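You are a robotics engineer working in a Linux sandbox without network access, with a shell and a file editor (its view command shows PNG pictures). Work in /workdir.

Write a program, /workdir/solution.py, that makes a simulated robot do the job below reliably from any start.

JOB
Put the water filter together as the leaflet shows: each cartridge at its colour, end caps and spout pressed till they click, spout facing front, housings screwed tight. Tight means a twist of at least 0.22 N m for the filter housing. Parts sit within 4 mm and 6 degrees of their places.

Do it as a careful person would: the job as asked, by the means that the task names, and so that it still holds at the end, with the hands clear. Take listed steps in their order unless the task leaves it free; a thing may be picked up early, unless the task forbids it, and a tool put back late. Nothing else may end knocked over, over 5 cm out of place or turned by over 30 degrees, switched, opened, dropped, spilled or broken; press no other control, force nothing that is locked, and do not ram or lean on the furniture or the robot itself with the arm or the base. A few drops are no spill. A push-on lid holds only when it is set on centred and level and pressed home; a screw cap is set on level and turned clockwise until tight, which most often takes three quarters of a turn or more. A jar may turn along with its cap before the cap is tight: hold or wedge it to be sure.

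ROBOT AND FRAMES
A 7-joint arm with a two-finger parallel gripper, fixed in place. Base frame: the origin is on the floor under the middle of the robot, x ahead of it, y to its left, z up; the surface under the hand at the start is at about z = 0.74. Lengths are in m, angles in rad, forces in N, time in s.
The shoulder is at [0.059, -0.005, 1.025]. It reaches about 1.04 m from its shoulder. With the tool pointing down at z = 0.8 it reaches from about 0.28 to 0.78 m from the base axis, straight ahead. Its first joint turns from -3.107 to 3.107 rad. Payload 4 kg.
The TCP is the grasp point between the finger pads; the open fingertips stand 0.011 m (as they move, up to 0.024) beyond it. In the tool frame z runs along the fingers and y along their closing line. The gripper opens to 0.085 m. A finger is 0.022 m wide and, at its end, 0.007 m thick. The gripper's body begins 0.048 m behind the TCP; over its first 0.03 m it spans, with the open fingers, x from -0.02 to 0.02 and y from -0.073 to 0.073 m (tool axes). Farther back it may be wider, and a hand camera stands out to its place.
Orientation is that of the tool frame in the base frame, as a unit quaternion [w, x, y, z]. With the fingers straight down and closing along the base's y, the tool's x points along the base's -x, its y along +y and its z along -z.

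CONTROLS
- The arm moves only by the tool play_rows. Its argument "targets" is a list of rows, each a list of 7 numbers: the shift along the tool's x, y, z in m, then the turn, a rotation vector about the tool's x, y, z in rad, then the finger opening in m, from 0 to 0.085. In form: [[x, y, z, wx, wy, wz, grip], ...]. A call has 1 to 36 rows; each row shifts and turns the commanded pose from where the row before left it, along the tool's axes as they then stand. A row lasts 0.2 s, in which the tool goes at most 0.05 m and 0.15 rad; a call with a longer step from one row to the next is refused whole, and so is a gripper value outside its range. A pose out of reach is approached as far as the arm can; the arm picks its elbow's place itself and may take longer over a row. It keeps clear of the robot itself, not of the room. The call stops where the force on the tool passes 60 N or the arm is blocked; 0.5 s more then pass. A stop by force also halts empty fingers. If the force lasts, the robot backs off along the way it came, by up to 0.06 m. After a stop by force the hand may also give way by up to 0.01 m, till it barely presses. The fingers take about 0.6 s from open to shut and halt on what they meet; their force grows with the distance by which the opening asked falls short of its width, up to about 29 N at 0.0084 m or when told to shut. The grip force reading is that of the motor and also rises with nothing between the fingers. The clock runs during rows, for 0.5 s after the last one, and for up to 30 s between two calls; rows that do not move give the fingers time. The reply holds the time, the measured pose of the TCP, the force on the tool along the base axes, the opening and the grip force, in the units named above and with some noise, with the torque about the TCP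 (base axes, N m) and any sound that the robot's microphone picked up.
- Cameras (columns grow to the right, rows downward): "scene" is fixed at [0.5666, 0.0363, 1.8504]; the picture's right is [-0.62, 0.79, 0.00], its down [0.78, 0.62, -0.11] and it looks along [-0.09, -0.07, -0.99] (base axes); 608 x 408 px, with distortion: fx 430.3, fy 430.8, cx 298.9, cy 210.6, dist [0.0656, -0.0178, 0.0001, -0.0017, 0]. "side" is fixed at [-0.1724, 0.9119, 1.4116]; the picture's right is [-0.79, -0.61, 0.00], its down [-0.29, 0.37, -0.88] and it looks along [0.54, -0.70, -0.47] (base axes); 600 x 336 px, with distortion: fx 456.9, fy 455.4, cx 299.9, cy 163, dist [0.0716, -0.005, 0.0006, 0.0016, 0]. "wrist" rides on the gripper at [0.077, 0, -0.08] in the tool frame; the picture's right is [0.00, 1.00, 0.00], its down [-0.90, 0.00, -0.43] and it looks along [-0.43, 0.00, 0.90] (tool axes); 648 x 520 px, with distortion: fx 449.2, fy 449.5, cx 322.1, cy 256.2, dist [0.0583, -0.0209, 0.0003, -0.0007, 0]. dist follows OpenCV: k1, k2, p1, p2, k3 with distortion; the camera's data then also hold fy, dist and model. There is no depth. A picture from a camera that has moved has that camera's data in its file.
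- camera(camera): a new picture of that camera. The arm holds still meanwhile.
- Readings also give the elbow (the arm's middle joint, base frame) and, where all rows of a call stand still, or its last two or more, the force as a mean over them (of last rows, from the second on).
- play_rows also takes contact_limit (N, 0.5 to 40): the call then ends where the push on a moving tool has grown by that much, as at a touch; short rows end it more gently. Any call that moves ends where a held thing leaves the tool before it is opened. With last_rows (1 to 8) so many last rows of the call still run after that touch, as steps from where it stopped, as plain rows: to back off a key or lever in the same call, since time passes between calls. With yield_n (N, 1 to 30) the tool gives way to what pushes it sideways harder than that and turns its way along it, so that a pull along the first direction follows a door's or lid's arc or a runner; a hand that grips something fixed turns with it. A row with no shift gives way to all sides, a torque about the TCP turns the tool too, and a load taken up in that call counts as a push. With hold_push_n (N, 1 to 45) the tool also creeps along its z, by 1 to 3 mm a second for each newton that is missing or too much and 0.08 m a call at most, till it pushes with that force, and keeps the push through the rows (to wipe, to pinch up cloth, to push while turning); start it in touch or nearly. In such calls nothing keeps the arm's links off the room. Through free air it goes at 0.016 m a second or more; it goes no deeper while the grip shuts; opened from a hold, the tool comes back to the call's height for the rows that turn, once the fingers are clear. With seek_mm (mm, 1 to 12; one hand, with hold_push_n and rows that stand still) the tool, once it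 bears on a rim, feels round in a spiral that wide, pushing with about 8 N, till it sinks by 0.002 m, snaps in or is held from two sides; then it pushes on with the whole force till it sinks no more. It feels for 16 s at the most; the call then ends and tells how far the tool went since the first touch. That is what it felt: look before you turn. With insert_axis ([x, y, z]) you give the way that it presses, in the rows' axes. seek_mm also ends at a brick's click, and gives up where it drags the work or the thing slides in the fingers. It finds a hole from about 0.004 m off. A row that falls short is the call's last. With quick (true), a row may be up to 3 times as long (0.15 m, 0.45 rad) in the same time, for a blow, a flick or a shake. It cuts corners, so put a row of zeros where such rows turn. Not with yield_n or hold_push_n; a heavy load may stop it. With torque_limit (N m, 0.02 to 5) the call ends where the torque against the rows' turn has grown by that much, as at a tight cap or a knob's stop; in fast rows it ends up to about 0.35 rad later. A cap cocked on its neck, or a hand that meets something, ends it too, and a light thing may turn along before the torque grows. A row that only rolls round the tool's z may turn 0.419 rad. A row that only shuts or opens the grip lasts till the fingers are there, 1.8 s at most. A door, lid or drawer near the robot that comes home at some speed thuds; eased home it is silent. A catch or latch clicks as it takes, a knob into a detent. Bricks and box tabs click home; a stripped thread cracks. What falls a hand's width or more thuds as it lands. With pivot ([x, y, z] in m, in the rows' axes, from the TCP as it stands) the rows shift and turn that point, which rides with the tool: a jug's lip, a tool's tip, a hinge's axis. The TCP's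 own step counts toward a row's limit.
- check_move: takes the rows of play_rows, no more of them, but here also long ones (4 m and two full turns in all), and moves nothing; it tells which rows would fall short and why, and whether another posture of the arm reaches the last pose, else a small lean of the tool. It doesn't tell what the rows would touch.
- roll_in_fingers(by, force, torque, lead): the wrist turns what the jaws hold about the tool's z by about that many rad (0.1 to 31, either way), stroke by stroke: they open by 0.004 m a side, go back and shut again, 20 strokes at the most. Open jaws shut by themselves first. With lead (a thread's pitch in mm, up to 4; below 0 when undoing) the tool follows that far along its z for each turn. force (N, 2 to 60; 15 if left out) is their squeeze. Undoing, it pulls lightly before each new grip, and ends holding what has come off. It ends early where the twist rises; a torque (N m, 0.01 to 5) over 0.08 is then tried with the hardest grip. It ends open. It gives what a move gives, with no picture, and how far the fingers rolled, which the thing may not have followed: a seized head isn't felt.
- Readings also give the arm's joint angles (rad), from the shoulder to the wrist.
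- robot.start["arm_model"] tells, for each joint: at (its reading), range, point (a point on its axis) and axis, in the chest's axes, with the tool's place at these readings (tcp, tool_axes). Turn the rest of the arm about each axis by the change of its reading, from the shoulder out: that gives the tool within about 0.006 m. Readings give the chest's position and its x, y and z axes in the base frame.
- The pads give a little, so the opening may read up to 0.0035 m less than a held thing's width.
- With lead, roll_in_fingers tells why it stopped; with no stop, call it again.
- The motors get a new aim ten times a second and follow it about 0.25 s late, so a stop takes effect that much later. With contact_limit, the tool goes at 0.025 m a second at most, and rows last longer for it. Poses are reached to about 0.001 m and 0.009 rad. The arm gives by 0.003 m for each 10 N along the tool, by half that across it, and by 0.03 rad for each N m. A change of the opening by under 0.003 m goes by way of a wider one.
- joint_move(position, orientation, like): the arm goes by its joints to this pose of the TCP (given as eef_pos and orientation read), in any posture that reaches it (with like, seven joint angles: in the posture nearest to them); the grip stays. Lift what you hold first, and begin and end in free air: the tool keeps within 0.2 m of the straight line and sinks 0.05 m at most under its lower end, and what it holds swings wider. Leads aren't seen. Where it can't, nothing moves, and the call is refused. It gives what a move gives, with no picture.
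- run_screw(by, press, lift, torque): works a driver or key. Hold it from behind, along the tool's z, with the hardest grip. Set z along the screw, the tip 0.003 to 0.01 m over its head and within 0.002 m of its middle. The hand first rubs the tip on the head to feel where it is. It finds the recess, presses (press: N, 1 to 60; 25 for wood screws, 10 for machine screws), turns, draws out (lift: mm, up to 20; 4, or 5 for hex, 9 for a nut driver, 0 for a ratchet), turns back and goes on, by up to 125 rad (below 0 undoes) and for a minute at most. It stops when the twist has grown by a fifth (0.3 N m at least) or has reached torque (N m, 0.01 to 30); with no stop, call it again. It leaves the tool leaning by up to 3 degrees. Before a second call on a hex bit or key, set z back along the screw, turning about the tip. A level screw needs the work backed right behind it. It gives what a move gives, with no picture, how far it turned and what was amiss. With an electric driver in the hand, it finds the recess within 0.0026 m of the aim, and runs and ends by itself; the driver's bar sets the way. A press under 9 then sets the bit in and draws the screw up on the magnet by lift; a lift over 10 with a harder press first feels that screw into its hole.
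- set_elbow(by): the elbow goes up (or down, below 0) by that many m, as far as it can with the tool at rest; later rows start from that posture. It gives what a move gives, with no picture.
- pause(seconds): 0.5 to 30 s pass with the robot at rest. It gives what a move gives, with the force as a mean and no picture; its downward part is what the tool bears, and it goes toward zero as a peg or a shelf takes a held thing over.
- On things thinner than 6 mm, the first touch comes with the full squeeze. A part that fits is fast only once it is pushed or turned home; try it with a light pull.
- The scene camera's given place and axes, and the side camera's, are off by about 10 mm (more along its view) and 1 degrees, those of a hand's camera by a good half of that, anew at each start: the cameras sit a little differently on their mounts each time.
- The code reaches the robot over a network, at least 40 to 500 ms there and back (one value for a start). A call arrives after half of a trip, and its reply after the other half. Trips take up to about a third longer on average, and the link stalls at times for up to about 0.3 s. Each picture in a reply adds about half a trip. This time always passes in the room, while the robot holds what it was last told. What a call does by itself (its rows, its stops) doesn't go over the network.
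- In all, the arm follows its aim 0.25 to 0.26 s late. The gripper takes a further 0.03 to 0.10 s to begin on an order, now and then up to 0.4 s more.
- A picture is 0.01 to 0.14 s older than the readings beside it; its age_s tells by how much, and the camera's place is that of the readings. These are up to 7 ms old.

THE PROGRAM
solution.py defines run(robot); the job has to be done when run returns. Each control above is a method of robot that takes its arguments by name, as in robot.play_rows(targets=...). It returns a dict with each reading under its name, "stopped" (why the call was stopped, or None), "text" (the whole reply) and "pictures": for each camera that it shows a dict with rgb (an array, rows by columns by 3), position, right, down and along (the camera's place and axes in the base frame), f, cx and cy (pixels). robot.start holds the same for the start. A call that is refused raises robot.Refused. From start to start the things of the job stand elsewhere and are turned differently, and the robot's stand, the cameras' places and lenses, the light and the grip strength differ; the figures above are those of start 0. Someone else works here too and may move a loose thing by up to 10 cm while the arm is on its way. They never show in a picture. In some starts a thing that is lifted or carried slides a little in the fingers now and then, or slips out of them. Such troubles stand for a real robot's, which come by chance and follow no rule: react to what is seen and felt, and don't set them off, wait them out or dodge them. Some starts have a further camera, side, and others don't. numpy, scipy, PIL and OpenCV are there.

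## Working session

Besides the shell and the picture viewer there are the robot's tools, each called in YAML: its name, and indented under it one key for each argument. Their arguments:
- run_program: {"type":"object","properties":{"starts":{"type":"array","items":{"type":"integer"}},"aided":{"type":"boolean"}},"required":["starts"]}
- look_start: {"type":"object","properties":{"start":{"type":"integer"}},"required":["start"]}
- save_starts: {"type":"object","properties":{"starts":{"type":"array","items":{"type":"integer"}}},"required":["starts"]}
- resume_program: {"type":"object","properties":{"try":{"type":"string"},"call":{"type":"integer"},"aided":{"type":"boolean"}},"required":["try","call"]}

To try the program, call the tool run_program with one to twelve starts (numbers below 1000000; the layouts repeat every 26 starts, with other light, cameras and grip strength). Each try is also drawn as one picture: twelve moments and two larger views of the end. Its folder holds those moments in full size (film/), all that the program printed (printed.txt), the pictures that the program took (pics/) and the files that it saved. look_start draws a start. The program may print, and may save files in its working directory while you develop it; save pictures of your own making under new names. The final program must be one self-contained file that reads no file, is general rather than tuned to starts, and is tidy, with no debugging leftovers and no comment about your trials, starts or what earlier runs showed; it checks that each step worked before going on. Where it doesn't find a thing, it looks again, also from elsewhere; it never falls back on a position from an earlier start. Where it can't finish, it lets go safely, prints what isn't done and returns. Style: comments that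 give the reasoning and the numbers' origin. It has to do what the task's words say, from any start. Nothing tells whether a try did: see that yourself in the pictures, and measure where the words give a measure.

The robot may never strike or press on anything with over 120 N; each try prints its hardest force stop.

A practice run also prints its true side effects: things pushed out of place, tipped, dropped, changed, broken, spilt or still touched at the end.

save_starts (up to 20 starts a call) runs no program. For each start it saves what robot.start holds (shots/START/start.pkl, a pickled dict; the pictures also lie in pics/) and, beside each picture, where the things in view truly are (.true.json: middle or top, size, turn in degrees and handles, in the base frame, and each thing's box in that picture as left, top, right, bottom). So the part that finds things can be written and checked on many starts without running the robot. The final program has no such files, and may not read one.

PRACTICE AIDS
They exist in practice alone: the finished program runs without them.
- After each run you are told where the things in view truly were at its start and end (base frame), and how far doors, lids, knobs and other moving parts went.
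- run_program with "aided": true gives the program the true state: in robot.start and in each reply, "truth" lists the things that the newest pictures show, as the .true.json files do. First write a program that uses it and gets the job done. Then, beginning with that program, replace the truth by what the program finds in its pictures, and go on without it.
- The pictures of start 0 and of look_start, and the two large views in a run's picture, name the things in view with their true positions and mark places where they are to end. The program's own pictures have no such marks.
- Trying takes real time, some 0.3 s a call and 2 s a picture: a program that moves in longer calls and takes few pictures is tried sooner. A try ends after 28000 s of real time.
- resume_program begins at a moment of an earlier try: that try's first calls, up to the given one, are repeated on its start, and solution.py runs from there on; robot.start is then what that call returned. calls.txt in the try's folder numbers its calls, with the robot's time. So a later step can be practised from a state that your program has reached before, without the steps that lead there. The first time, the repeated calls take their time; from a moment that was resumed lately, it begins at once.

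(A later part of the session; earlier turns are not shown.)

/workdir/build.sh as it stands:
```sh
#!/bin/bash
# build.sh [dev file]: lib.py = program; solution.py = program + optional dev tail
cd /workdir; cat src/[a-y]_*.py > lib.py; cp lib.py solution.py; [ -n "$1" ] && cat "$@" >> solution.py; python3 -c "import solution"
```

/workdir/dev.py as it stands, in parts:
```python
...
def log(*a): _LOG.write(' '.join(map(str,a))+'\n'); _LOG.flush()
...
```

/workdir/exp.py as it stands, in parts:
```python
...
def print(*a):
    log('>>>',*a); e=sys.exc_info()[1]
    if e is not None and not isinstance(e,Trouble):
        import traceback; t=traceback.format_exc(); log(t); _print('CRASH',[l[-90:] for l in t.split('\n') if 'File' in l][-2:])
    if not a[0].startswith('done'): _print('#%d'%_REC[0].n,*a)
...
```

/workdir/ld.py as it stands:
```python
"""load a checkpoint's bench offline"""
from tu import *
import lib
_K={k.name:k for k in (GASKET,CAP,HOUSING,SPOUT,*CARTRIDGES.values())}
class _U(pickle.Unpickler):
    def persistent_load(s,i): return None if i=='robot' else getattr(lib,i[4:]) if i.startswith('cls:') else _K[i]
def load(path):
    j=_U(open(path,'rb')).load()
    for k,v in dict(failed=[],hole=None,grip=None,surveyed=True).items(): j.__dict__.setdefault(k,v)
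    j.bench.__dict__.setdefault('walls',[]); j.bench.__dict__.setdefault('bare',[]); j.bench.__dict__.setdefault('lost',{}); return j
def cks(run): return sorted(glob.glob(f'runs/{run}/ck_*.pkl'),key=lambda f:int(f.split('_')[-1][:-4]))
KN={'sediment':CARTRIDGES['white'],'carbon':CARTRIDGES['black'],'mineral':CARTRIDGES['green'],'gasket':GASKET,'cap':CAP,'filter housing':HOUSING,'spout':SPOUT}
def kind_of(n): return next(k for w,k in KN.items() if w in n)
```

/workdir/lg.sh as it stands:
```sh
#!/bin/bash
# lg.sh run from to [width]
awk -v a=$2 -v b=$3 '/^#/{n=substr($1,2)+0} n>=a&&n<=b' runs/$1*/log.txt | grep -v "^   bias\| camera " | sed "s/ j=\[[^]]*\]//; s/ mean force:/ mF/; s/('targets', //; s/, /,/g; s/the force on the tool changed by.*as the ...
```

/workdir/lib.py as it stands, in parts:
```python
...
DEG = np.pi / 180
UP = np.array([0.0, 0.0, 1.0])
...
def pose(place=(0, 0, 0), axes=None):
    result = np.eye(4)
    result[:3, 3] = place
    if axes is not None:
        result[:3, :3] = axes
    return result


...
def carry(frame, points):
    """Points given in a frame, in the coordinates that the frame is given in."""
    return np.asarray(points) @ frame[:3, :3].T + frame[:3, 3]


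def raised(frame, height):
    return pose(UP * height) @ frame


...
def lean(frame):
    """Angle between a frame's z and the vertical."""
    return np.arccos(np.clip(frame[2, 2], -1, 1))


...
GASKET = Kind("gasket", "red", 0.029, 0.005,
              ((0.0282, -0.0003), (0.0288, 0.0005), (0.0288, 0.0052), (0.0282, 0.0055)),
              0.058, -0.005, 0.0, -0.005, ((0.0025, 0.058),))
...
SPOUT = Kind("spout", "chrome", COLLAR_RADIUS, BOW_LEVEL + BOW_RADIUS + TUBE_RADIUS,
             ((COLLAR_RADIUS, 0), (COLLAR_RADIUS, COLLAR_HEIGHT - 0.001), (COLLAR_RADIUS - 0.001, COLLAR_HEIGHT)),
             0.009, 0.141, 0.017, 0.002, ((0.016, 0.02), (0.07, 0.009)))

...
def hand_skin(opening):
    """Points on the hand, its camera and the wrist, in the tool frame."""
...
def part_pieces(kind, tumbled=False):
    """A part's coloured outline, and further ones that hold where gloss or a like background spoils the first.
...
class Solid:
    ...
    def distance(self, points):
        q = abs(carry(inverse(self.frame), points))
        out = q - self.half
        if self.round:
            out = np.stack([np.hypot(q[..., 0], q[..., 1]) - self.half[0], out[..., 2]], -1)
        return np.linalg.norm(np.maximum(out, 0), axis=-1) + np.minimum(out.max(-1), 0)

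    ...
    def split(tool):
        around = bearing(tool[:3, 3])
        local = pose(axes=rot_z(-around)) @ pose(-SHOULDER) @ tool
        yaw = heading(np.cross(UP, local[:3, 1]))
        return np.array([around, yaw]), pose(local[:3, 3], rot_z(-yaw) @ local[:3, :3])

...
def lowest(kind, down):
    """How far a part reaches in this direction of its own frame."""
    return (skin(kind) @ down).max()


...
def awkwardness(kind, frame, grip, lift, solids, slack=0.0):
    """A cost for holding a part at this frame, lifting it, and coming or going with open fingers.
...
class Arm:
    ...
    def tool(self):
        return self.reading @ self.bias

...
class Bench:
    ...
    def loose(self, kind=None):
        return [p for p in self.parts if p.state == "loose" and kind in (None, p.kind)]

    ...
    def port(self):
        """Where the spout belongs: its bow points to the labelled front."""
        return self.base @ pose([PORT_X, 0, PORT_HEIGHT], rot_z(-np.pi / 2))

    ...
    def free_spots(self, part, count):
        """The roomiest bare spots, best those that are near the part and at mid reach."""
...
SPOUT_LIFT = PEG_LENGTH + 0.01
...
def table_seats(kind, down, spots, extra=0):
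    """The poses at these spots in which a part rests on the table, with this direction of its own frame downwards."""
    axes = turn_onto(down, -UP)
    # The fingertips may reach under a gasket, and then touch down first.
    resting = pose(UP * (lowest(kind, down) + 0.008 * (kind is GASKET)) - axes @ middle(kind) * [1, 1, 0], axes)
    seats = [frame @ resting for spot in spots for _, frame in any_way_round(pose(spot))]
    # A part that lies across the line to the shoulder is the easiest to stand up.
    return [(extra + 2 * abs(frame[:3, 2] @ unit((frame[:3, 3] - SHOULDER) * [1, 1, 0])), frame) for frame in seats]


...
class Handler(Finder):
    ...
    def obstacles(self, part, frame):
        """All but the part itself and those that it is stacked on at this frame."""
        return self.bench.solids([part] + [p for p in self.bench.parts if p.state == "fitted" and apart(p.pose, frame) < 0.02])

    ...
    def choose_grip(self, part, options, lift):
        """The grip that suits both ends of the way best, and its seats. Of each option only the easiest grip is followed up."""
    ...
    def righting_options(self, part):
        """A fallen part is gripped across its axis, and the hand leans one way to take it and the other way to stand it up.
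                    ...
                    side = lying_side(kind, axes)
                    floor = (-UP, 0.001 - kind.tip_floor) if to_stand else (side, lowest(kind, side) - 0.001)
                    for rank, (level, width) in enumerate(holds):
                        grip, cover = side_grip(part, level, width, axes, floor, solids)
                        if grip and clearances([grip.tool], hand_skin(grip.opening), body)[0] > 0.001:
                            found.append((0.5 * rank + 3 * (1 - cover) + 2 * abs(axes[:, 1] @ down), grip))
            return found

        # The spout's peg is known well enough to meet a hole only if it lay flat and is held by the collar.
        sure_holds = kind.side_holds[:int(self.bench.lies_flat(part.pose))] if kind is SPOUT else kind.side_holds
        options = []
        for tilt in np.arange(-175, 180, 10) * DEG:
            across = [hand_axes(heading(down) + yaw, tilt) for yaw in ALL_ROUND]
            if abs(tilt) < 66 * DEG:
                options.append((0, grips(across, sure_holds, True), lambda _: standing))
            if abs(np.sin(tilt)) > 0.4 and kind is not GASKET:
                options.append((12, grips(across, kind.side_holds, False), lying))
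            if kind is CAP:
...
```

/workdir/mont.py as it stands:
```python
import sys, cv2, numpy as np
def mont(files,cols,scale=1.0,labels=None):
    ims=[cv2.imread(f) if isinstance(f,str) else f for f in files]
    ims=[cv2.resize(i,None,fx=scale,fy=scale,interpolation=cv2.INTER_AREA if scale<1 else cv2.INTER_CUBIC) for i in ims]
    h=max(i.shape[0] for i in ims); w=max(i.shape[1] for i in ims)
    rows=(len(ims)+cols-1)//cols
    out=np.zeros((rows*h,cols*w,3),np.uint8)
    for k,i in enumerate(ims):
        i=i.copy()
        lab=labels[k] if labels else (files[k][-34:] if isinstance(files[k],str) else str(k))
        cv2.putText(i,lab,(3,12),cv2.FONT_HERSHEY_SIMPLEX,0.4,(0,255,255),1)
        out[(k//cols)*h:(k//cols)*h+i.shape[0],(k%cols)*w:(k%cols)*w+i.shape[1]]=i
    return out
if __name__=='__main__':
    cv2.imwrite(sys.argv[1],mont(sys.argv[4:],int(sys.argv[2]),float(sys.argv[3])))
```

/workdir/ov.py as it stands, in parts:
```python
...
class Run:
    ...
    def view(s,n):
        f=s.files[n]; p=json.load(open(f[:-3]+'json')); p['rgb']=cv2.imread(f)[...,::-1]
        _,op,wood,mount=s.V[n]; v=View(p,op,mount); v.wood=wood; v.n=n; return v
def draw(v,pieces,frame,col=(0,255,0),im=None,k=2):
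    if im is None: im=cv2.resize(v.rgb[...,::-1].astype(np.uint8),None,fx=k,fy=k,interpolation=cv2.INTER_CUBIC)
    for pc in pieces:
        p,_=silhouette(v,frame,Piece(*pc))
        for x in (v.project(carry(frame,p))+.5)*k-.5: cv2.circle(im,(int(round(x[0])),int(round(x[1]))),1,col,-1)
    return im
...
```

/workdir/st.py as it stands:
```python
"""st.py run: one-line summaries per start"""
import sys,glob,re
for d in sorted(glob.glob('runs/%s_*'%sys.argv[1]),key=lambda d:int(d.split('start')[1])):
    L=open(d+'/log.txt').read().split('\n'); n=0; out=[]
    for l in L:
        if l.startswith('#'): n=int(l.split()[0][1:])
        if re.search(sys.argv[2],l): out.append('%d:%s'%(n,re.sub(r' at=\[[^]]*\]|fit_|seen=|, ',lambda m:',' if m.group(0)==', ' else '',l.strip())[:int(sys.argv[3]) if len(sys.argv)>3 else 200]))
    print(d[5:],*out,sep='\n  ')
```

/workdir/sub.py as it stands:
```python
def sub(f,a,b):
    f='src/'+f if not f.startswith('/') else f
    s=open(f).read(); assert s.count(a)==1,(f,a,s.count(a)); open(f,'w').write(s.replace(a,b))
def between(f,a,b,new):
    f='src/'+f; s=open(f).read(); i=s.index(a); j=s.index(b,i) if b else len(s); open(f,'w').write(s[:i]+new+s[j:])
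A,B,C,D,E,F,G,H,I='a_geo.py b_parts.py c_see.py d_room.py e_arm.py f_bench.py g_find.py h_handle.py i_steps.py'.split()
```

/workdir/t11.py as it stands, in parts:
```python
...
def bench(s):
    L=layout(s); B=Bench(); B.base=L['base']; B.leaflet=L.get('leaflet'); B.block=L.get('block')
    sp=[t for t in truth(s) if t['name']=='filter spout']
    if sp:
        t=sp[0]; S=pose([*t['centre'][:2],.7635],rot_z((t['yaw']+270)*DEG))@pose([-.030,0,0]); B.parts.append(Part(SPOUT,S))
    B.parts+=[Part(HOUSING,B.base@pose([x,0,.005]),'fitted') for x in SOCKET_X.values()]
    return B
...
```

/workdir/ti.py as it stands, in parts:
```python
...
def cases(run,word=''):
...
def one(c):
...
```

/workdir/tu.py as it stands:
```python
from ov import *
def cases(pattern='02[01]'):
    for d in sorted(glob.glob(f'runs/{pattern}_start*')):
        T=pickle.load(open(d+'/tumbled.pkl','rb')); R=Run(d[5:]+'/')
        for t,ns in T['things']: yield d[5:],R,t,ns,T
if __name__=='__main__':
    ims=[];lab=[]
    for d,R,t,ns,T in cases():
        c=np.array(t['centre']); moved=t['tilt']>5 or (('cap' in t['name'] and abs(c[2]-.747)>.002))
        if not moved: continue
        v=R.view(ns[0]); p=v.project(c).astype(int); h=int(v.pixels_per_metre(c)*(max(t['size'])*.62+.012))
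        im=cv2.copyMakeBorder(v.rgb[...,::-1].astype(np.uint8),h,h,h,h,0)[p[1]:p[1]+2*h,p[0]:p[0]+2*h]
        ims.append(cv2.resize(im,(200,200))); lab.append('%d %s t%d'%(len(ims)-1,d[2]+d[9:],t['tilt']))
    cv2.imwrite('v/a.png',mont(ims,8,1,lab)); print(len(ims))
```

```bash
cd /workdir; python3 st.py 027 '>>>|choose_grip spout|identify spout' 130 | grep -v INJECTED | cut -c1-140; cat > t28.py <<'EOF'
from ld import *
import sys
ims=[];lab=[]
for s in (5,15,20,13,17,24):
    run='027_start%d'%s; R=Run(run+'/'); n=sorted(R.V)
    import re
    L=open('runs/'+run+'/log.txt').read().split('\n'); cams=[]; last=None
    for l in L:
        if l.startswith('#') and ' camera look' in l: cams.append(int(l.split()[0][1:]))
        if 'identify spout' in l and 'False' not in l: last=cams[-2]
    j=load(cks(run)[-1]); sp=[p for p in j.bench.parts if p.kind is SPOUT][0]
    ims.append(draw(R.view(last),part_pieces(SPOUT),sp.pose,k=1)); lab.append(run)
cv2.imwrite('v/a.png',mont(ims,3,.8,lab))
EOF
python3 t28.py
```

```text
027_start1
  24:>>> done: set out
  24:choose_grip spout loose [716.1,-333.0,832.9] L2 grip=[18.8,-0.0,147.6] tilt=15 w=9 (0.1s)
  79:identify spout near [701.9,-269.6,749.8]: spout loose [699.7,-266.8,748.4] L92 (13.8s)
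  79:choose_grip spout loose [699.7,-266.8,748.4] L92 grip=[0.0,18.7,71.6] tilt=85 w=9 (0.2s)
  113:identify spout near [420.0,-429.0,749.8]: spout loose [419.0,-427.3,748.4] L92 (11.0s)
  113:choose_grip spout loose [419.0,-427.3,748.4] L92 grip=[-0.0,17.8,22.1] tilt=65 w=20 (0.1s)
  141:choose_grip spout loose [719.1,-329.7,832.9] L2 grip=[18.8,-0.0,147.6] tilt=15 w=9 (0.1s)
  174:>>> done: spout
027_start5
  23:>>> done: set out
  23:choose_grip spout loose [620.0,-420.1,832.6] L2 grip=[18.2,-0.0,147.7] tilt=10 w=9 (0.1s)
  78:identify spout near [567.7,-155.6,749.6]: spout loose [562.3,-158.2,756.5] L94 (12.9s)
  78:>>> spout: the hand can't get at the spout
  90:>>> spout: the hand can't get at the spout
  102:>>> spout: the hand can't get at the spout
027_start8
  25:>>> done: set out
  25:choose_grip spout loose [697.6,-419.1,832.7] L2 grip=[19.3,-0.0,147.4] tilt=20 w=9 (0.1s)
  82:identify spout near [656.8,-188.8,749.7]: spout loose [653.2,-189.4,748.2] L92 (12.4s)
  82:choose_grip spout loose [653.2,-189.4,748.2] L92 grip=[0.0,17.8,22.1] tilt=65 w=20 (0.2s)
  110:choose_grip spout loose [731.3,18.0,853.4] L5 grip=[15.8,0.0,147.7] tilt=10 w=9 (1.8s)
  127:>>> done: spout
027_start10
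  23:>>> done: set out
  23:choose_grip spout loose [542.2,-318.8,832.6] L2 grip=[17.0,0.0,147.8] tilt=0 w=9 (0.2s)
  87:identify spout near [468.0,-168.0,749.5]: spout loose [462.1,-166.7,748.1] L92 (13.1s)
  87:choose_grip spout loose [462.1,-166.7,748.1] L92 grip=[0.0,18.9,2.8] tilt=115 w=20 (0.1s)
  118:identify spout near [342.8,-337.1,749.5]: spout loose [344.4,-337.3,748.1] L92 (12.7s)
  118:choose_grip spout loose [344.4,-337.3,748.1] L92 grip=[-0.0,18.1,26.2] tilt=55 w=20 (0.0s)
  147:choose_grip spout loose [574.3,-329.3,832.6] L2 grip=[17.6,0.0,147.8] tilt=5 w=9 (0.2s)
  182:>>> done: spout
027_start13
  25:>>> done: set out
  25:choose_grip spout loose [534.3,-429.6,832.6] L2 grip=[17.0,0.0,147.8] tilt=0 w=9 (0.1s)
  84:identify spout near [479.2,-377.8,749.6]: spout loose [474.6,-372.5,748.1] L92 (12.9s)
  84:>>> spout: the hand can't get at the spout
  98:>>> spout: the hand can't get at the spout
  110:>>> spout: the hand can't get at the spout
027_start15
  24:>>> done: set out
  24:choose_grip spout loose [620.0,-281.5,832.7] L2 grip=[16.4,0.0,147.8] tilt=5 w=9 (0.2s)
  79:identify spout near [852.1,-208.4,777.7]: False (11.8s)
  90:identify spout near [556.1,-256.4,777.7]: spout loose [560.8,-275.2,807.7] L76 (14.1s)
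  90:>>> spout: the hand can't get at the spout
  104:>>> spout: the hand can't get at the spout
  116:>>> spout: the hand can't get at the spout
027_start17
  25:>>> done: set out
  25:choose_grip spout loose [794.2,-320.2,832.3] L2 grip=[20.4,-0.0,146.9] tilt=30 w=9 (0.0s)
  81:identify spout near [730.6,-418.0,749.3]: spout loose [725.5,-417.9,747.8] L92 (13.0s)
  81:choose_grip spout loose [725.5,-417.9,747.8] L92 grip=[0.0,18.1,26.2] tilt=55 w=20 (0.3s)
  194:>>> spout: the spout did not go in
  214:identify spout near [381.2,-458.7,749.3]: spout loose [384.2,-463.8,764.2] L93 (12.9s)
  232:>>> spout: the hand can't get at the spout
  244:>>> spout: the hand can't get at the spout
027_start20
  24:>>> done: set out
  24:choose_grip spout loose [548.1,-506.9,832.7] L2 grip=[18.2,-0.0,147.7] tilt=10 w=9 (0.1s)
  91:identify spout near [553.4,-397.4,749.7]: spout loose [556.9,-371.4,765.7] L94 (13.0s)
  91:>>> spout: the hand can't get at the spout
  105:>>> spout: the hand can't get at the spout
  117:>>> spout: the hand can't get at the spout
027_start21
  25:>>> done: set out
  25:choose_grip spout loose [785.6,-218.1,832.6] L2 grip=[19.9,-0.0,147.2] tilt=25 w=9 (0.1s)
  79:identify spout near [678.4,-215.9,749.6]: spout loose [677.8,-214.5,748.1] L92 (12.1s)
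  79:choose_grip spout loose [677.8,-214.5,748.1] L92 grip=[0.0,16.6,14.5] tilt=95 w=20 (0.2s)
  92:>>> spout: there is no clear way for the hand
  110:identify spout near [617.0,-390.0,749.6]: spout loose [616.6,-392.9,748.1] L92 (12.8s)
  124:choose_grip spout loose [616.6,-392.9,748.1] L92 grip=[0.0,17.8,22.1] tilt=65 w=20 (0.4s)
  148:choose_grip spout loose [708.4,76.6,853.3] L5 grip=[15.8,0.0,147.7] tilt=10 w=9 (1.4s)
  165:>>> done: spout
027_start24
  24:>>> done: set out
  24:choose_grip spout loose [628.3,-346.7,832.9] L2 grip=[17.0,0.0,147.8] tilt=0 w=9 (0.2s)
  82:identify spout near [433.2,-32.5,749.8]: spout loose [438.2,-41.1,755.3] L94 (13.2s)
  82:>>> spout: the hand can't get at the spout
  96:>>> spout: the hand can't get at the spout
  110:>>> spout: the hand can't get at the spout
```

View /workdir/v/a.png

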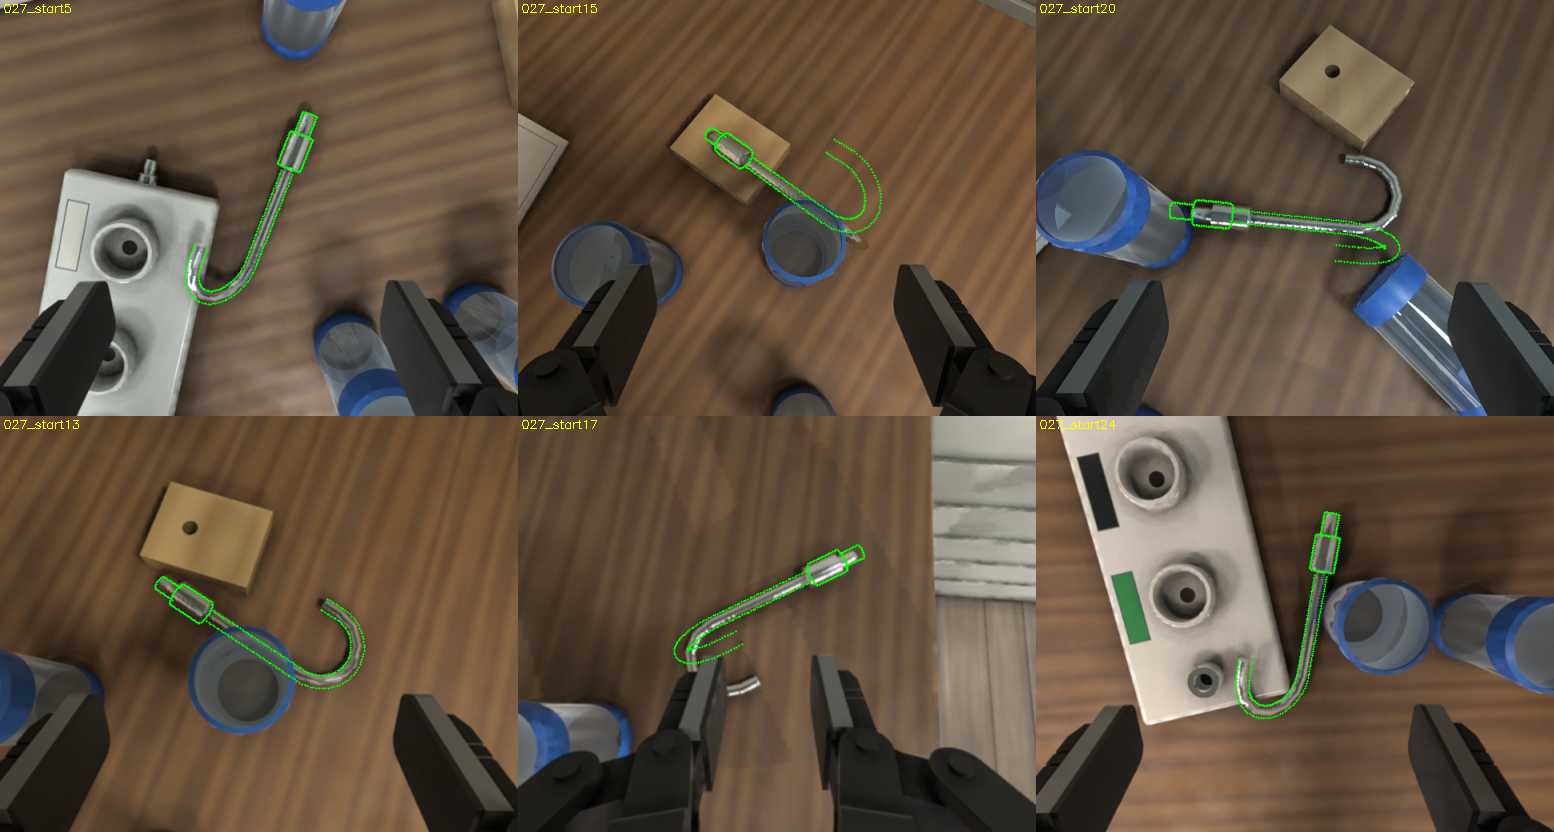

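```bash
cd /workdir; cat > t29.py <<'EOF'
from ld import *
import sys
for s in (5,24,13):
  for clutter in (1,0):
    run='027_start%d'%s; j=load(cks(run)[-1]); b=j.bench; sp=[p for p in b.parts if p.kind is SPOUT][0]
    if not clutter: b.parts=[sp]
    spots=b.free_spots(sp,3); opts=j.righting_options(sp)
    solids=j.obstacles(sp,sp.pose)
    print(s,clutter,'spots',len(spots),len(b.bare),'roll',np.arcsin(sp.pose[2,0])/DEG,'grips',[(o[0],len(o[1]),sum(awkwardness(SPOUT,sp.pose,g,.02,solids)<np.inf for _,g in o[1])) for o in opts if o[1]])
    try: g,_=j.choose_grip(sp,opts,SPOUT_LIFT); print(g.tool[:3,3],g.width)
    except Trouble as e: print(e)
EOF
python3 t29.py; ./lg.sh 027_start21 84 93 170 | grep -v TRUTH;  ./lg.sh 027_start17 86 112 170 | grep -v TRUTH
```

```text
5 1 spots 3 114 roll 44.583245330063285 grips [(12, 1, np.int64(1)), (12, 1, np.int64(1)), (12, 1, 0), (12, 1, 0)]
the hand can't get at the spout
5 0 spots 3 114 roll 44.583245330063285 grips [(12, 1, np.int64(1)), (12, 1, np.int64(1)), (12, 1, 0), (12, 1, 0)]
the hand can't get at the spout
24 1 spots 3 117 roll 38.10742627086356 grips [(12, 1, 0), (12, 1, 0)]
the hand can't get at the spout
24 0 spots 3 117 roll 38.10742627086356 grips [(12, 1, np.int64(1)), (12, 2, np.int64(2)), (12, 1, np.int64(1)), (12, 1, 0), (12, 2, 0), (12, 1, 0)]
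the hand can't get at the spout
13 1 spots 3 99 roll -3.5062174544076736e-15 grips []
the hand can't get at the spout
13 0 spots 3 99 roll -3.5062174544076736e-15 grips [(12, 1, 0), (12, 1, 0), (12, 1, 0), (12, 1, 0), (12, 1, np.int64(1)), (12, 1, np.int64(1)), (12, 1, np.int64(1)), (12, 1, np.int64(1)), (12, 1, np.int64(1)), (12, 1, np.int64(1)), (12, 1, 0), (12, 1, 0), (12, 1, 0), (12, 1, np.int64(1)), (12, 1, np.int64(1)), (12, 1, np.int64(1)), (12, 1, 0), (12, 1, 0), (12, 1, 0), (12, 1, 0), (12, 1, 0), (12, 1, 0), (12, 1, 0), (12, 1, 0)]
[1.14700530e-18 1.87320182e-02 6.83611608e-02] 0.009

#84 168.1  move<travel<take 2 p=[724.4,-178.1,794.7] F=[0.0,-0.2,-1.1] M=[0.01,0.02,0.01] w=34.4/0  OFF [-0.1,-0.6,0.1]
#85 169.1  hold_still<look<look 1 p=[724.6,-177.6,794.8] F=[0.1,-0.2,0.6] M=[-0.02,0.01,0.01] w=34.4/0 mF [0.06,0.1,0.03] OFF [0.1,-0.0,0.1]
   fit 28 fit_in_place<refit chrome q=0.16 seen=0.76 at=[734.3,-173.1,750.5] d=[-2.2,-0.4,0.0] r=[0.0,0.0,0.0] 
#87 172.4  feel<take<pick [10),('contact_limit',4)] p=[723.5,-178.5,766.5] F=[0.7,-0.4,-0.2] M=[-0.02,0.02,0.05] w=34.4/0  OFF [0.4,-0.4,0.1]
#88 173.6  hold_still<set_fingers<grasp 1 p=[723.4,-178.5,766.4] F=[-1.0,0.0,0.3] M=[0.01,-0.02,0.0] w=24.6/0 mF [0.21,0.0,-0.12] OFF [0.3,-0.4,0.0]
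#89 174.7  hold_still<set_fingers<grasp 1 p=[723.5,-178.5,766.5] F=[-0.5,-0.5,-0.2] M=[0.04,-0.02,0.0] w=19.7/35 mF [0.08,0.05,0.09] OFF [0.4,-0.4,0.1]
#90 175.7  hold_still<look<look 1 p=[723.5,-178.5,766.5] F=[-0.2,0.5,-0.3] M=[-0.01,0.02,0.05] w=19.7/36 mF [0.26,-0.41,0.06] OFF [0.4,-0.4,0.1]
#92 177.8  move<pick<_pk 5 p=[723.6,-178.5,787.3] F=[-0.5,-0.7,-0.7] M=[0.01,-0.05,-0.01] w=19.7/36  OFF [0.5,-0.4,0.9]
>>> spout: there is no clear way for the hand
#93 180.8  feel<stand_clear<recover [7),('contact_limit',5)] p=[724.2,-178.2,806.6] F=[0.0,0.4,-1.6] M=[0.05,-0.05,-0.04] w=19.7/36  OFF [0.6,0.3,-0.7]

#86 175.0  hold_still<look<look 1 p=[745.3,-397.5,796.6] F=[0.5,-0.3,0.5] M=[0.01,-0.02,-0.01] w=34.5/0 mF [-0.35,-0.12,-0.08] OFF [0.7,-0.3,0.6]
   fit 28 fit_in_place<refit chrome q=0.31 seen=0.68 at=[790.6,-387.8,750.3] d=[-0.5,0.4,0.0] r=[0.0,0.0,0.0] 
#88 178.8  feel<take<pick [12),('contact_limit',4)] p=[766.6,-393.0,768.4] F=[-0.9,0.3,0.2] M=[-0.02,0.02,0.0] w=34.5/0  OFF [1.1,0.1,0.5]
#89 180.0  hold_still<set_fingers<grasp 1 p=[766.3,-393.1,768.2] F=[0.7,-0.6,-0.5] M=[-0.03,0.0,0.01] w=25.4/0 mF [0.06,0.18,0.07] OFF [0.8,0.0,0.3]
#90 181.2  hold_still<set_fingers<grasp 1 p=[766.3,-393.1,768.2] F=[-0.2,-0.4,0.0] M=[0.01,-0.03,-0.03] w=20.0/22 mF [0.15,-0.22,0.24] OFF [0.8,0.0,0.3]
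#91 182.2  hold_still<look<look 1 p=[766.3,-393.1,768.2] F=[-0.2,0.5,0.2] M=[0.0,0.01,-0.01] w=20.0/23 mF [-0.05,0.15,0.1] OFF [0.8,0.0,0.3]
#93 184.4  move<pick<_pk 5 p=[765.7,-393.4,789.0] F=[-0.2,0.4,-1.2] M=[-0.01,0.0,-0.01] w=20.0/23  OFF [0.2,-0.3,1.1]
#94 187.5  move<travel<sound_spout 8 p=[766.2,-392.8,938.7] F=[0.4,-0.2,-0.4] M=[-0.01,-0.03,-0.03] w=20.0/22  OFF [0.7,0.4,0.5]
#95 195.6  move<travel<sound_spout 36 p=[554.2,94.0,937.0] F=[-0.2,0.5,-0.6] M=[0.03,0.03,-0.02] w=20.0/23 
#96 197.4  move<travel<sound_spout 5 p=[539.4,105.2,937.3] F=[0.2,0.1,-0.5] M=[-0.03,0.0,-0.01] w=20.0/23  OFF [0.5,-0.0,0.3]
#97 199.6  move<travel<sound_spout 7 p=[538.8,105.4,807.0] F=[-0.6,0.3,0.2] M=[-0.01,0.04,0.01] w=20.0/23  OFF [-0.1,0.2,0.0]
#98 204.8  feel<sound_spout<line_up [34),('contact_limit',2.5)] p=[539.0,105.6,783.2] F=[1.4,0.2,1.2] M=[-0.02,0.0,0.01] w=20.0/23 stopped in row 22: TOUCH OFF [0.1,0.3,-0.0]
#99 206.2  move<sound_spout<line_up 3 p=[539.4,105.9,793.0] F=[-0.4,-0.8,-0.7] M=[0.0,0.02,0.03] w=20.0/23  OFF [0.5,0.6,-0.2]
#100 208.8  move<travel<line_up 7 p=[538.8,105.6,927.6] F=[1.0,-0.1,-0.4] M=[0.0,0.04,0.0] w=20.0/22  OFF [-0.2,0.2,-0.6]
#101 211.2  move<travel<line_up 8 p=[660.0,34.2,927.8] F=[0.4,0.8,0.0] M=[0.01,0.03,-0.03] w=20.0/23  OFF [-0.1,-1.0,-0.4]
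#102 212.8  move<travel<line_up 4 p=[659.3,35.8,862.1] F=[-0.3,-0.1,0.5] M=[0.03,-0.02,-0.02] w=20.0/23  OFF [-0.8,0.6,-0.1]
#103 213.8  hold_still<look<look 1 p=[659.5,35.8,862.5] F=[1.1,-0.3,-0.4] M=[0.03,0.02,0.02] w=20.0/22 mF [0.02,-0.36,-0.53] OFF [-0.5,0.4,0.3]
   check_hold spout False held=[11.3,-0.0,30.5] L0.4 (0.0s)
#105 220.2  feel<lower<rest_spout [26),('contact_limit',2.5)] p=[661.1,34.5,831.9] F=[0.2,-1.0,0.1] M=[0.0,-0.01,-0.05] w=20.0/22  OFF [0.3,-0.6,-0.2]
#106 222.8  feel<lower<rest_spout [14),('contact_limit',2.5)] p=[661.9,34.3,825.8] F=[0.4,-0.1,0.8] M=[-0.01,0.0,0.0] w=20.0/23 stopped in row 9: TOUCH OFF [1.1,-0.8,-0.0]
#107 224.2  move<lower<rest_spout 3 p=[661.1,34.5,835.8] F=[0.3,-0.3,-0.2] M=[0.0,0.03,-0.01] w=20.0/23  OFF [0.3,-0.6,-0.3]
#108 225.8  feel<lower<rest_spout [4),('contact_limit',2.5)] p=[660.8,35.4,832.7] F=[0.5,-0.9,-1.0] M=[0.01,-0.02,0.01] w=20.0/23  OFF [0.8,-0.3,0.6]
#109 228.3  feel<lower<rest_spout [14),('contact_limit',2.5)] p=[661.1,34.4,826.2] F=[0.7,-0.5,0.5] M=[-0.06,0.02,-0.02] w=20.0/23 stopped in row 8: TOUCH OFF [1.1,-1.3,0.0]
#110 229.8  move<lower<rest_spout 3 p=[660.5,34.8,836.2] F=[-0.2,-0.5,-0.5] M=[0.01,0.02,0.02] w=20.0/22  OFF [0.5,-0.9,0.1]
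#111 231.4  feel<lower<rest_spout [4),('contact_limit',2.5)] p=[660.3,36.4,831.3] F=[0.3,0.5,-0.7] M=[-0.01,0.0,-0.02] w=20.0/23  OFF [0.7,-0.2,-0.8]
#112 233.8  feel<lower<rest_spout [14),('contact_limit',2.5)] p=[660.9,35.9,826.5] F=[0.6,0.2,0.6] M=[-0.02,-0.04,-0.01] w=20.0/23 stopped in row 8: TOUCH OFF [1.3,-0.7,-0.0]
```

```bash
cd /workdir; ./lg.sh 027_start17 105 194 170 | grep "\[14)\|\[8)" | cut -c1-140 | sed 's/feel<lower<rest_spout//; s/(.contact_limit.,2.5)//' | head -30;  ./lg.sh 027_start8 94 110 170 | cut -c1-150;  ./lg.sh 027_start21 138 148 170 | cut -c1-150; python3 ov.py 027_start17 p104 p92
```

```text
#106 222.8   [14),] p=[661.9,34.3,825.8] F=[0.4,-0.1,0.8] M=[-0.01,0.0,0.0] w=20.0/23 stopped in r
#109 228.3   [14),] p=[661.1,34.4,826.2] F=[0.7,-0.5,0.5] M=[-0.06,0.02,-0.02] w=20.0/23 stopped i
#112 233.8   [14),] p=[660.9,35.9,826.5] F=[0.6,0.2,0.6] M=[-0.02,-0.04,-0.01] w=20.0/23 stopped i
#115 239.3   [14),] p=[659.8,35.4,826.5] F=[0.3,0.0,0.2] M=[-0.01,-0.01,0.0] w=20.0/23 stopped in 
#118 244.9   [14),] p=[659.2,36.4,826.8] F=[0.6,0.1,0.5] M=[-0.01,-0.05,0.0] w=20.0/23 stopped in 
#121 250.5   [14),] p=[659.9,33.7,826.4] F=[-0.4,-0.4,-0.5] M=[-0.01,0.0,0.03] w=20.0/23 stopped i
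#124 256.1   [14),] p=[662.7,36.0,826.2] F=[0.5,0.0,0.4] M=[0.0,-0.02,0.01] w=20.0/23 stopped in r
#127 261.8   [14),] p=[663.9,33.2,825.5] F=[0.5,0.2,-0.1] M=[-0.03,-0.02,0.04] w=20.0/23 stopped i
#128 263.2   [8),] p=[663.4,33.3,825.3] F=[0.8,0.3,0.4] M=[-0.04,-0.02,0.01] w=20.0/23 stopped in 
#129 264.8   [8),] p=[663.2,33.2,825.3] F=[0.4,-1.7,0.3] M=[0.0,-0.02,0.01] w=20.0/23 stopped in r
#132 270.9   [14),] p=[660.2,37.6,826.3] F=[0.4,-0.7,0.6] M=[0.01,-0.01,0.02] w=20.0/23 stopped in
#135 276.5   [14),] p=[658.6,35.6,826.4] F=[0.0,-0.7,0.7] M=[-0.01,0.01,0.0] w=20.0/22 stopped in 
#138 282.6   [14),] p=[662.1,32.8,825.9] F=[1.1,-0.1,-0.3] M=[0.0,-0.03,0.01] w=20.0/23 stopped in
#141 288.4   [14),] p=[661.2,36.3,826.2] F=[0.0,-0.5,0.2] M=[0.01,-0.06,0.0] w=20.0/22 stopped in 
#144 294.0   [14),] p=[657.9,36.9,826.2] F=[0.4,-1.6,0.5] M=[-0.01,0.04,0.0] w=20.0/22 stopped in 
#147 300.0   [14),] p=[663.2,34.8,826.0] F=[1.1,0.6,0.9] M=[0.02,0.02,-0.02] w=20.0/23 stopped in 
#150 305.8   [14),] p=[659.2,34.4,826.3] F=[0.2,-0.2,1.1] M=[-0.02,-0.01,0.01] w=20.0/23 stopped i
#153 312.0   [14),] p=[665.0,32.5,824.8] F=[1.1,-0.4,0.4] M=[0.0,-0.01,0.0] w=20.0/23 stopped in r
#154 313.5   [8),] p=[664.7,32.5,824.9] F=[0.7,-0.4,1.1] M=[0.02,-0.01,0.03] w=20.0/24 stopped in 
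#155 315.0   [8),] p=[665.2,32.6,824.8] F=[0.0,-0.9,1.1] M=[-0.02,0.0,-0.04] w=20.0/23 stopped in 
#158 321.1   [14),] p=[660.5,33.0,826.2] F=[0.3,-0.9,0.2] M=[-0.01,0.0,0.01] w=20.0/22 stopped in 
#161 327.4   [14),] p=[656.2,38.3,824.8] F=[-1.0,0.3,0.5] M=[0.05,0.05,-0.02] w=20.0/22 stopped in
#162 328.9   [8),] p=[656.4,37.8,825.1] F=[-0.6,-0.1,0.4] M=[0.04,0.02,-0.02] w=20.0/23 stopped in
#163 330.6   [8),] p=[656.3,37.9,824.9] F=[-1.0,-0.2,0.3] M=[0.05,0.08,0.0] w=20.0/22 stopped in r
#166 336.1   [14),] p=[658.1,38.5,825.4] F=[-0.5,0.3,0.0] M=[0.07,0.06,-0.02] w=20.0/24 stopped in
#167 337.6   [8),] p=[658.0,38.3,825.2] F=[-0.1,-1.0,-0.4] M=[0.03,-0.01,0.0] w=20.0/23 stopped in
#168 339.2   [8),] p=[658.1,38.4,825.1] F=[-1.3,1.1,-0.1] M=[0.05,0.0,0.0] w=20.0/23 stopped in ro
#171 345.4   [14),] p=[665.9,33.7,825.0] F=[0.5,0.0,0.6] M=[0.01,-0.03,0.03] w=20.0/23 stopped in 
#172 347.0   [8),] p=[665.1,33.5,825.1] F=[1.1,0.1,0.1] M=[0.02,0.0,-0.02] w=20.0/23 stopped in ro
#173 348.5   [8),] p=[665.2,33.3,825.0] F=[-0.1,-0.8,1.1] M=[-0.01,0.01,-0.01] w=20.0/23 stopped i

#95 182.7  move<pick<_pk 5 p=[698.6,-170.2,786.8] F=[-0.4,-0.2,-0.6] M=[0.04,-0.04,0.02] w=20.1/34  OFF [-0.2,0.4,-1.1]
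#96 185.4  move<travel<line_up 7 p=[699.3,-170.4,922.1] F=[0.4,0.2,-0.5] M=[-0.01,-0.04,0.01] w=20.1/35  OFF [0.5,0.1,-0.6]
#97 192.9  move<travel<line_up 34 p=[706.0,31.6,922.9] F=[-0.6,0.0,-0.9] M=[0.01,0.01,0.0] w=20.1/35  OFF [-0.2,0.5,-0.1]
#98 194.5  move<travel<line_up 4 p=[706.3,31.9,857.1] F=[-0.4,-0.1,-0.6] M=[0.01,-0.05,-0.01] w=20.1/35  OFF [0.1,0.8,-1.5]
#99 195.5  hold_still<look<look 1 p=[706.2,31.6,857.9] F=[0.4,0.4,0.2] M=[0.02,0.0,0.0] w=20.1/34 mF [-0.17,0.02,-0.16] OFF [0.0,0.3,-0.4]
   check_hold spout False held=[12.1,-0.0,23.9] L0.3 (0.0s)
#101 201.8  feel<lower<rest_spout [26),('contact_limit',2.5)] p=[706.0,31.1,826.5] F=[0.1,-0.1,0.3] M=[0.01,0.0,0.0] w=20.1/35  OFF [0.5,0.7,-0.8]
#102 204.1  feel<lower<rest_spout [14),('contact_limit',2.5)] p=[705.6,30.2,821.4] F=[0.3,0.0,0.6] M=[-0.02,0.01,0.01] w=20.1/34 stopped in row 8: TOU
#103 205.5  move<lower<rest_spout 3 p=[705.7,30.9,831.1] F=[-0.1,0.3,-0.5] M=[0.01,-0.01,-0.02] w=20.1/34  OFF [0.2,0.5,-0.3]
#104 207.1  feel<lower<rest_spout [4),('contact_limit',2.5)] p=[705.0,32.5,828.0] F=[0.4,0.3,-1.0] M=[-0.01,0.0,0.01] w=20.1/35  OFF [-0.3,0.8,0.7]
#105 209.2  feel<lower<rest_spout [14),('contact_limit',2.5)] p=[706.3,32.1,822.6] F=[0.3,-0.6,0.5] M=[-0.01,-0.02,-0.01] w=20.1/35 stopped in row 7: 
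#106 210.6  move<lower<rest_spout 3 p=[705.8,32.1,831.0] F=[0.4,0.9,-1.0] M=[0.01,0.02,0.03] w=20.1/35  OFF [0.5,0.4,-0.3]
#107 212.2  feel<lower<rest_spout [4),('contact_limit',2.5)] p=[705.3,30.6,828.0] F=[0.4,0.1,-1.4] M=[-0.02,0.01,0.01] w=20.1/35  OFF [1.0,-0.4,0.7]
#108 215.8  feel<lower<rest_spout [14),('contact_limit',2.5)] p=[704.7,29.6,814.1] F=[-0.8,-0.5,-1.9] M=[-0.01,0.02,-0.01] w=20.1/35 stopped in row 14
#109 217.0  hold_still<set_fingers<let_go 1 p=[704.9,30.6,814.6] F=[-1.0,-0.8,0.1] M=[0.02,0.05,-0.02] w=29.7/0 mF [-0.11,0.03,-0.19] OFF [0.6,-0.4,0.
#110 219.3  move<let_go<rest_spout 8 p=[693.4,93.7,844.4] F=[0.3,0.7,-0.4] M=[0.0,0.02,0.03] w=29.7/0  OFF [-0.6,0.1,0.7]
   choose_grip spout loose [731.3,18.0,853.4] L5 grip=[15.8,0.0,147.7] tilt=10 w=9 (1.8s)

#138 283.5  move<travel<line_up 31 p=[680.2,75.3,935.6] F=[0.0,0.1,-1.0] M=[-0.02,0.02,0.02] w=20.2/36  OFF [-0.2,1.0,-1.4]
#139 285.3  move<travel<line_up 5 p=[680.6,75.5,853.9] F=[-0.3,-0.4,-0.2] M=[-0.03,-0.01,0.03] w=20.2/36  OFF [0.2,1.2,-2.1]
#140 286.2  hold_still<look<look 1 p=[680.6,75.1,854.2] F=[0.3,-0.7,-0.6] M=[0.04,0.0,0.01] w=20.2/36 mF [-0.01,0.19,-0.15] OFF [0.2,0.5,-1.4]
   check_hold spout False held=[11.0,0.0,23.4] L0.5 (0.0s)
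#142 292.6  feel<lower<rest_spout [26),('contact_limit',2.5)] p=[679.8,75.7,824.1] F=[-0.3,-0.1,-0.5] M=[0.01,0.03,0.02] w=20.2/36  OFF [-0.9,1.1,-1.2
#143 294.6  feel<lower<rest_spout [14),('contact_limit',2.5)] p=[680.2,75.4,820.5] F=[0.0,-1.2,-0.2] M=[-0.07,0.02,0.01] w=20.2/36 stopped in row 6: T
#144 296.0  move<lower<rest_spout 3 p=[679.7,76.3,829.0] F=[0.2,-0.2,-1.1] M=[0.02,0.0,0.0] w=20.2/35  OFF [-1.0,1.7,-0.3]
#145 297.6  feel<lower<rest_spout [4),('contact_limit',2.5)] p=[680.6,74.9,825.8] F=[-0.5,-0.2,-1.8] M=[0.03,0.0,0.01] w=20.2/36  OFF [-0.8,1.1,0.5]
#146 301.1  feel<lower<rest_spout [14),('contact_limit',2.5)] p=[681.3,74.2,810.3] F=[-0.9,0.0,-0.9] M=[0.0,0.0,-0.02] w=20.2/36  OFF [-0.1,0.4,1.0]
#147 302.3  hold_still<set_fingers<let_go 1 p=[681.3,74.1,810.3] F=[0.2,0.6,0.0] M=[0.0,-0.01,0.03] w=30.9/0 mF [-0.25,0.08,-0.09] OFF [-0.1,0.3,1.0]
#148 304.7  move<let_go<rest_spout 8 p=[639.7,121.4,839.9] F=[-0.4,0.2,-0.4] M=[-0.02,-0.02,0.01] w=30.9/0  OFF [-0.2,-0.3,0.9]
   choose_grip spout loose [708.4,76.6,853.3] L5 grip=[15.8,0.0,147.7] tilt=10 w=9 (1.4s)
```

View /workdir/v/a.png

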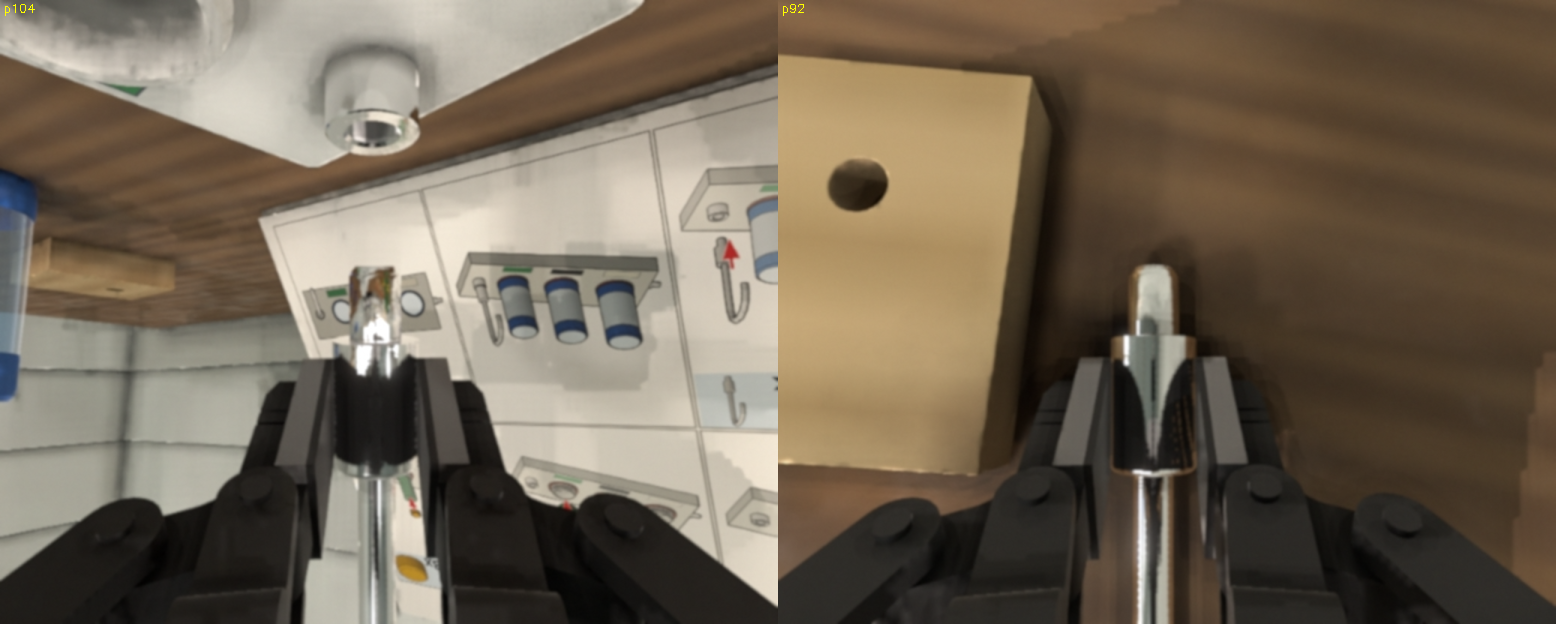

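```bash
cd /workdir; cat > t30.py <<'EOF'
from ld import *
for run,n,zs in (('027_start17',104,(826.5,815)),('027_start8',100,(821.4,814.6)),('027_start21',141,(820.5,810))):
    j=load(cks(run)[2]); b=j.bench; R=Run(run+'/'); v=R.view(n)
    print(run,'port',np.round(b.port()[:3,3]*1000,1),'tool',np.round(v.tool[:3,3]*1000,1),'x',v.tool[:3,0].round(2),'z',v.tool[:3,2].round(2))
    for z in zs:
        T=raised(v.tool,z/1000-v.tool[2,3]); P=hand_skin(.02); W=carry(T,P)
        S=b.solids(b.loose(SPOUT))
        r=sorted((round(s.distance(W).min()*1000,1),i,(P[s.distance(W).argmin()]*1000).round().tolist()) for i,s in enumerate(S))[:3]
        print('  ',z,r)
EOF
python3 t30.py
```

```text
027_start17 port [675.8  24.8 783.3] tool [658.9  35.6 862.4] x [-0.48  0.31 -0.82] z [ 0.69 -0.45 -0.57]
   826.5 [(np.float64(20.6), 6, [11.0, -10.0, 24.0]), (np.float64(21.9), 2, [102.0, -26.0, -68.0]), (np.float64(29.5), 25, [20.0, 74.0, -80.0])]
   815 [(np.float64(9.1), 6, [11.0, -10.0, 24.0]), (np.float64(16.8), 2, [102.0, -26.0, -68.0]), (np.float64(20.6), 5, [11.0, -23.0, 12.0])]
027_start8 port [708.6  14.3 783.7] tool [706.6  31.8 857.4] x [-0.07  0.42 -0.91] z [ 0.15 -0.89 -0.42]
   821.4 [(np.float64(17.7), 7, [11.0, -10.0, 24.0]), (np.float64(18.1), 0, [102.0, -26.0, -68.0]), (np.float64(27.1), 6, [20.0, -32.0, -21.0])]
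   814.6 [(np.float64(10.9), 7, [11.0, -10.0, 24.0]), (np.float64(11.3), 0, [102.0, -26.0, -68.0]), (np.float64(20.5), 6, [20.0, -32.0, -21.0])]
027_start21 port [691.1  61.5 783.6] tool [680.1  74.4 854.4] x [-0.29  0.32 -0.9 ] z [ 0.59 -0.68 -0.43]
   820.5 [(np.float64(8.0), 2, [102.0, -26.0, -68.0]), (np.float64(16.8), 6, [11.0, 10.0, 24.0]), (np.float64(17.8), 0, [102.0, 26.0, -68.0])]
   810 [(np.float64(1.4), 2, [80.0, -26.0, -68.0]), (np.float64(6.3), 6, [11.0, 10.0, 24.0]), (np.float64(7.3), 0, [102.0, 26.0, -68.0])]
```

```bash
cd /workdir; cat > e2.py <<'EOF'
from sub import *
sub(B,'''((0.016, 0.02), (0.07, 0.009)))''','''((0.07, 0.009), (0.05, 0.009), (0.016, 0.02)))''')
sub(H,'''        # The spout's peg is known well enough to meet a hole only if it lay flat and is held by the collar.
''','''        # The spout's peg is known well enough to meet a hole only if it lay flat, and is held where it can't sag.
''')
sub(H,'''    # The fingertips may reach under a gasket, and then touch down first.
    resting = pose(UP * (lowest(kind, down) + 0.008 * (kind is GASKET))''','''    # The fingertips may reach under a thin part, and then touch down first.
    resting = pose(UP * (lowest(kind, down) + 0.008 * (kind in (GASKET, SPOUT)))''')
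EOF
python3 e2.py; ./build.sh; python3 t29.py | grep -v spots; cat > t31.py <<'EOF'
from ti import *
import lib
_f=lib.fit_outlines
def f(*a,**k):
    r=_f(*a,**k); s=a[2]
    print('   start L%.0f roll%.0f z%.0f -> q=%.2f L%.0f roll%.0f'%(lean(s)/DEG,np.arcsin(s[2,0])/DEG,s[2,3]*1000,r.quality,lean(r.pose)/DEG,np.arcsin(r.pose[2,0])/DEG),np.round(r.pose[:3,3]*1000)); return r
lib.fit_outlines=f
_s=lib.search_tumbled
def s(*a,**k):
    r=_s(*a,**k); print('   ',[(round(x,2),round(lean(p)/DEG),round(np.arcsin(p[2,0])/DEG)) for x,p in r[:8]]); return r
lib.search_tumbled=s
for c in cases('027_start17','spout')[1:]+cases('027_start20','spout')+cases('027_start15','spout')[1:]: print(one(c))
EOF
python3 t31.py
```

```text
[ 0.01457546 -0.01473286  0.06818685] 0.009
[ 0.01457546 -0.01473286  0.06818685] 0.009
the hand can't get at the spout
[ 0.01282522 -0.01627928  0.06818685] 0.009
[1.15450141e-18 1.88544388e-02 4.12080308e-02] 0.009
[1.20625722e-18 1.96996753e-02 7.69793536e-02] 0.009Traceback (most recent call last):
  File "/workdir/t31.py", line 12, in <module>
    for c in cases('027_start17','spout')[1:]+cases('027_start20','spout')+cases('027_start15','spout')[1:]: print(one(c))
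                                                                                                                   ~~~^^^
  File "/workdir/ti.py", line 22, in one
    ck=[f for f in cks(run) if int(f.split('_')[-1][:-4])<n][-1]; j=load(ck); b=j.bench; kind=_K[name]
                                                                                              ^^
NameError: name '_K' is not defined
```

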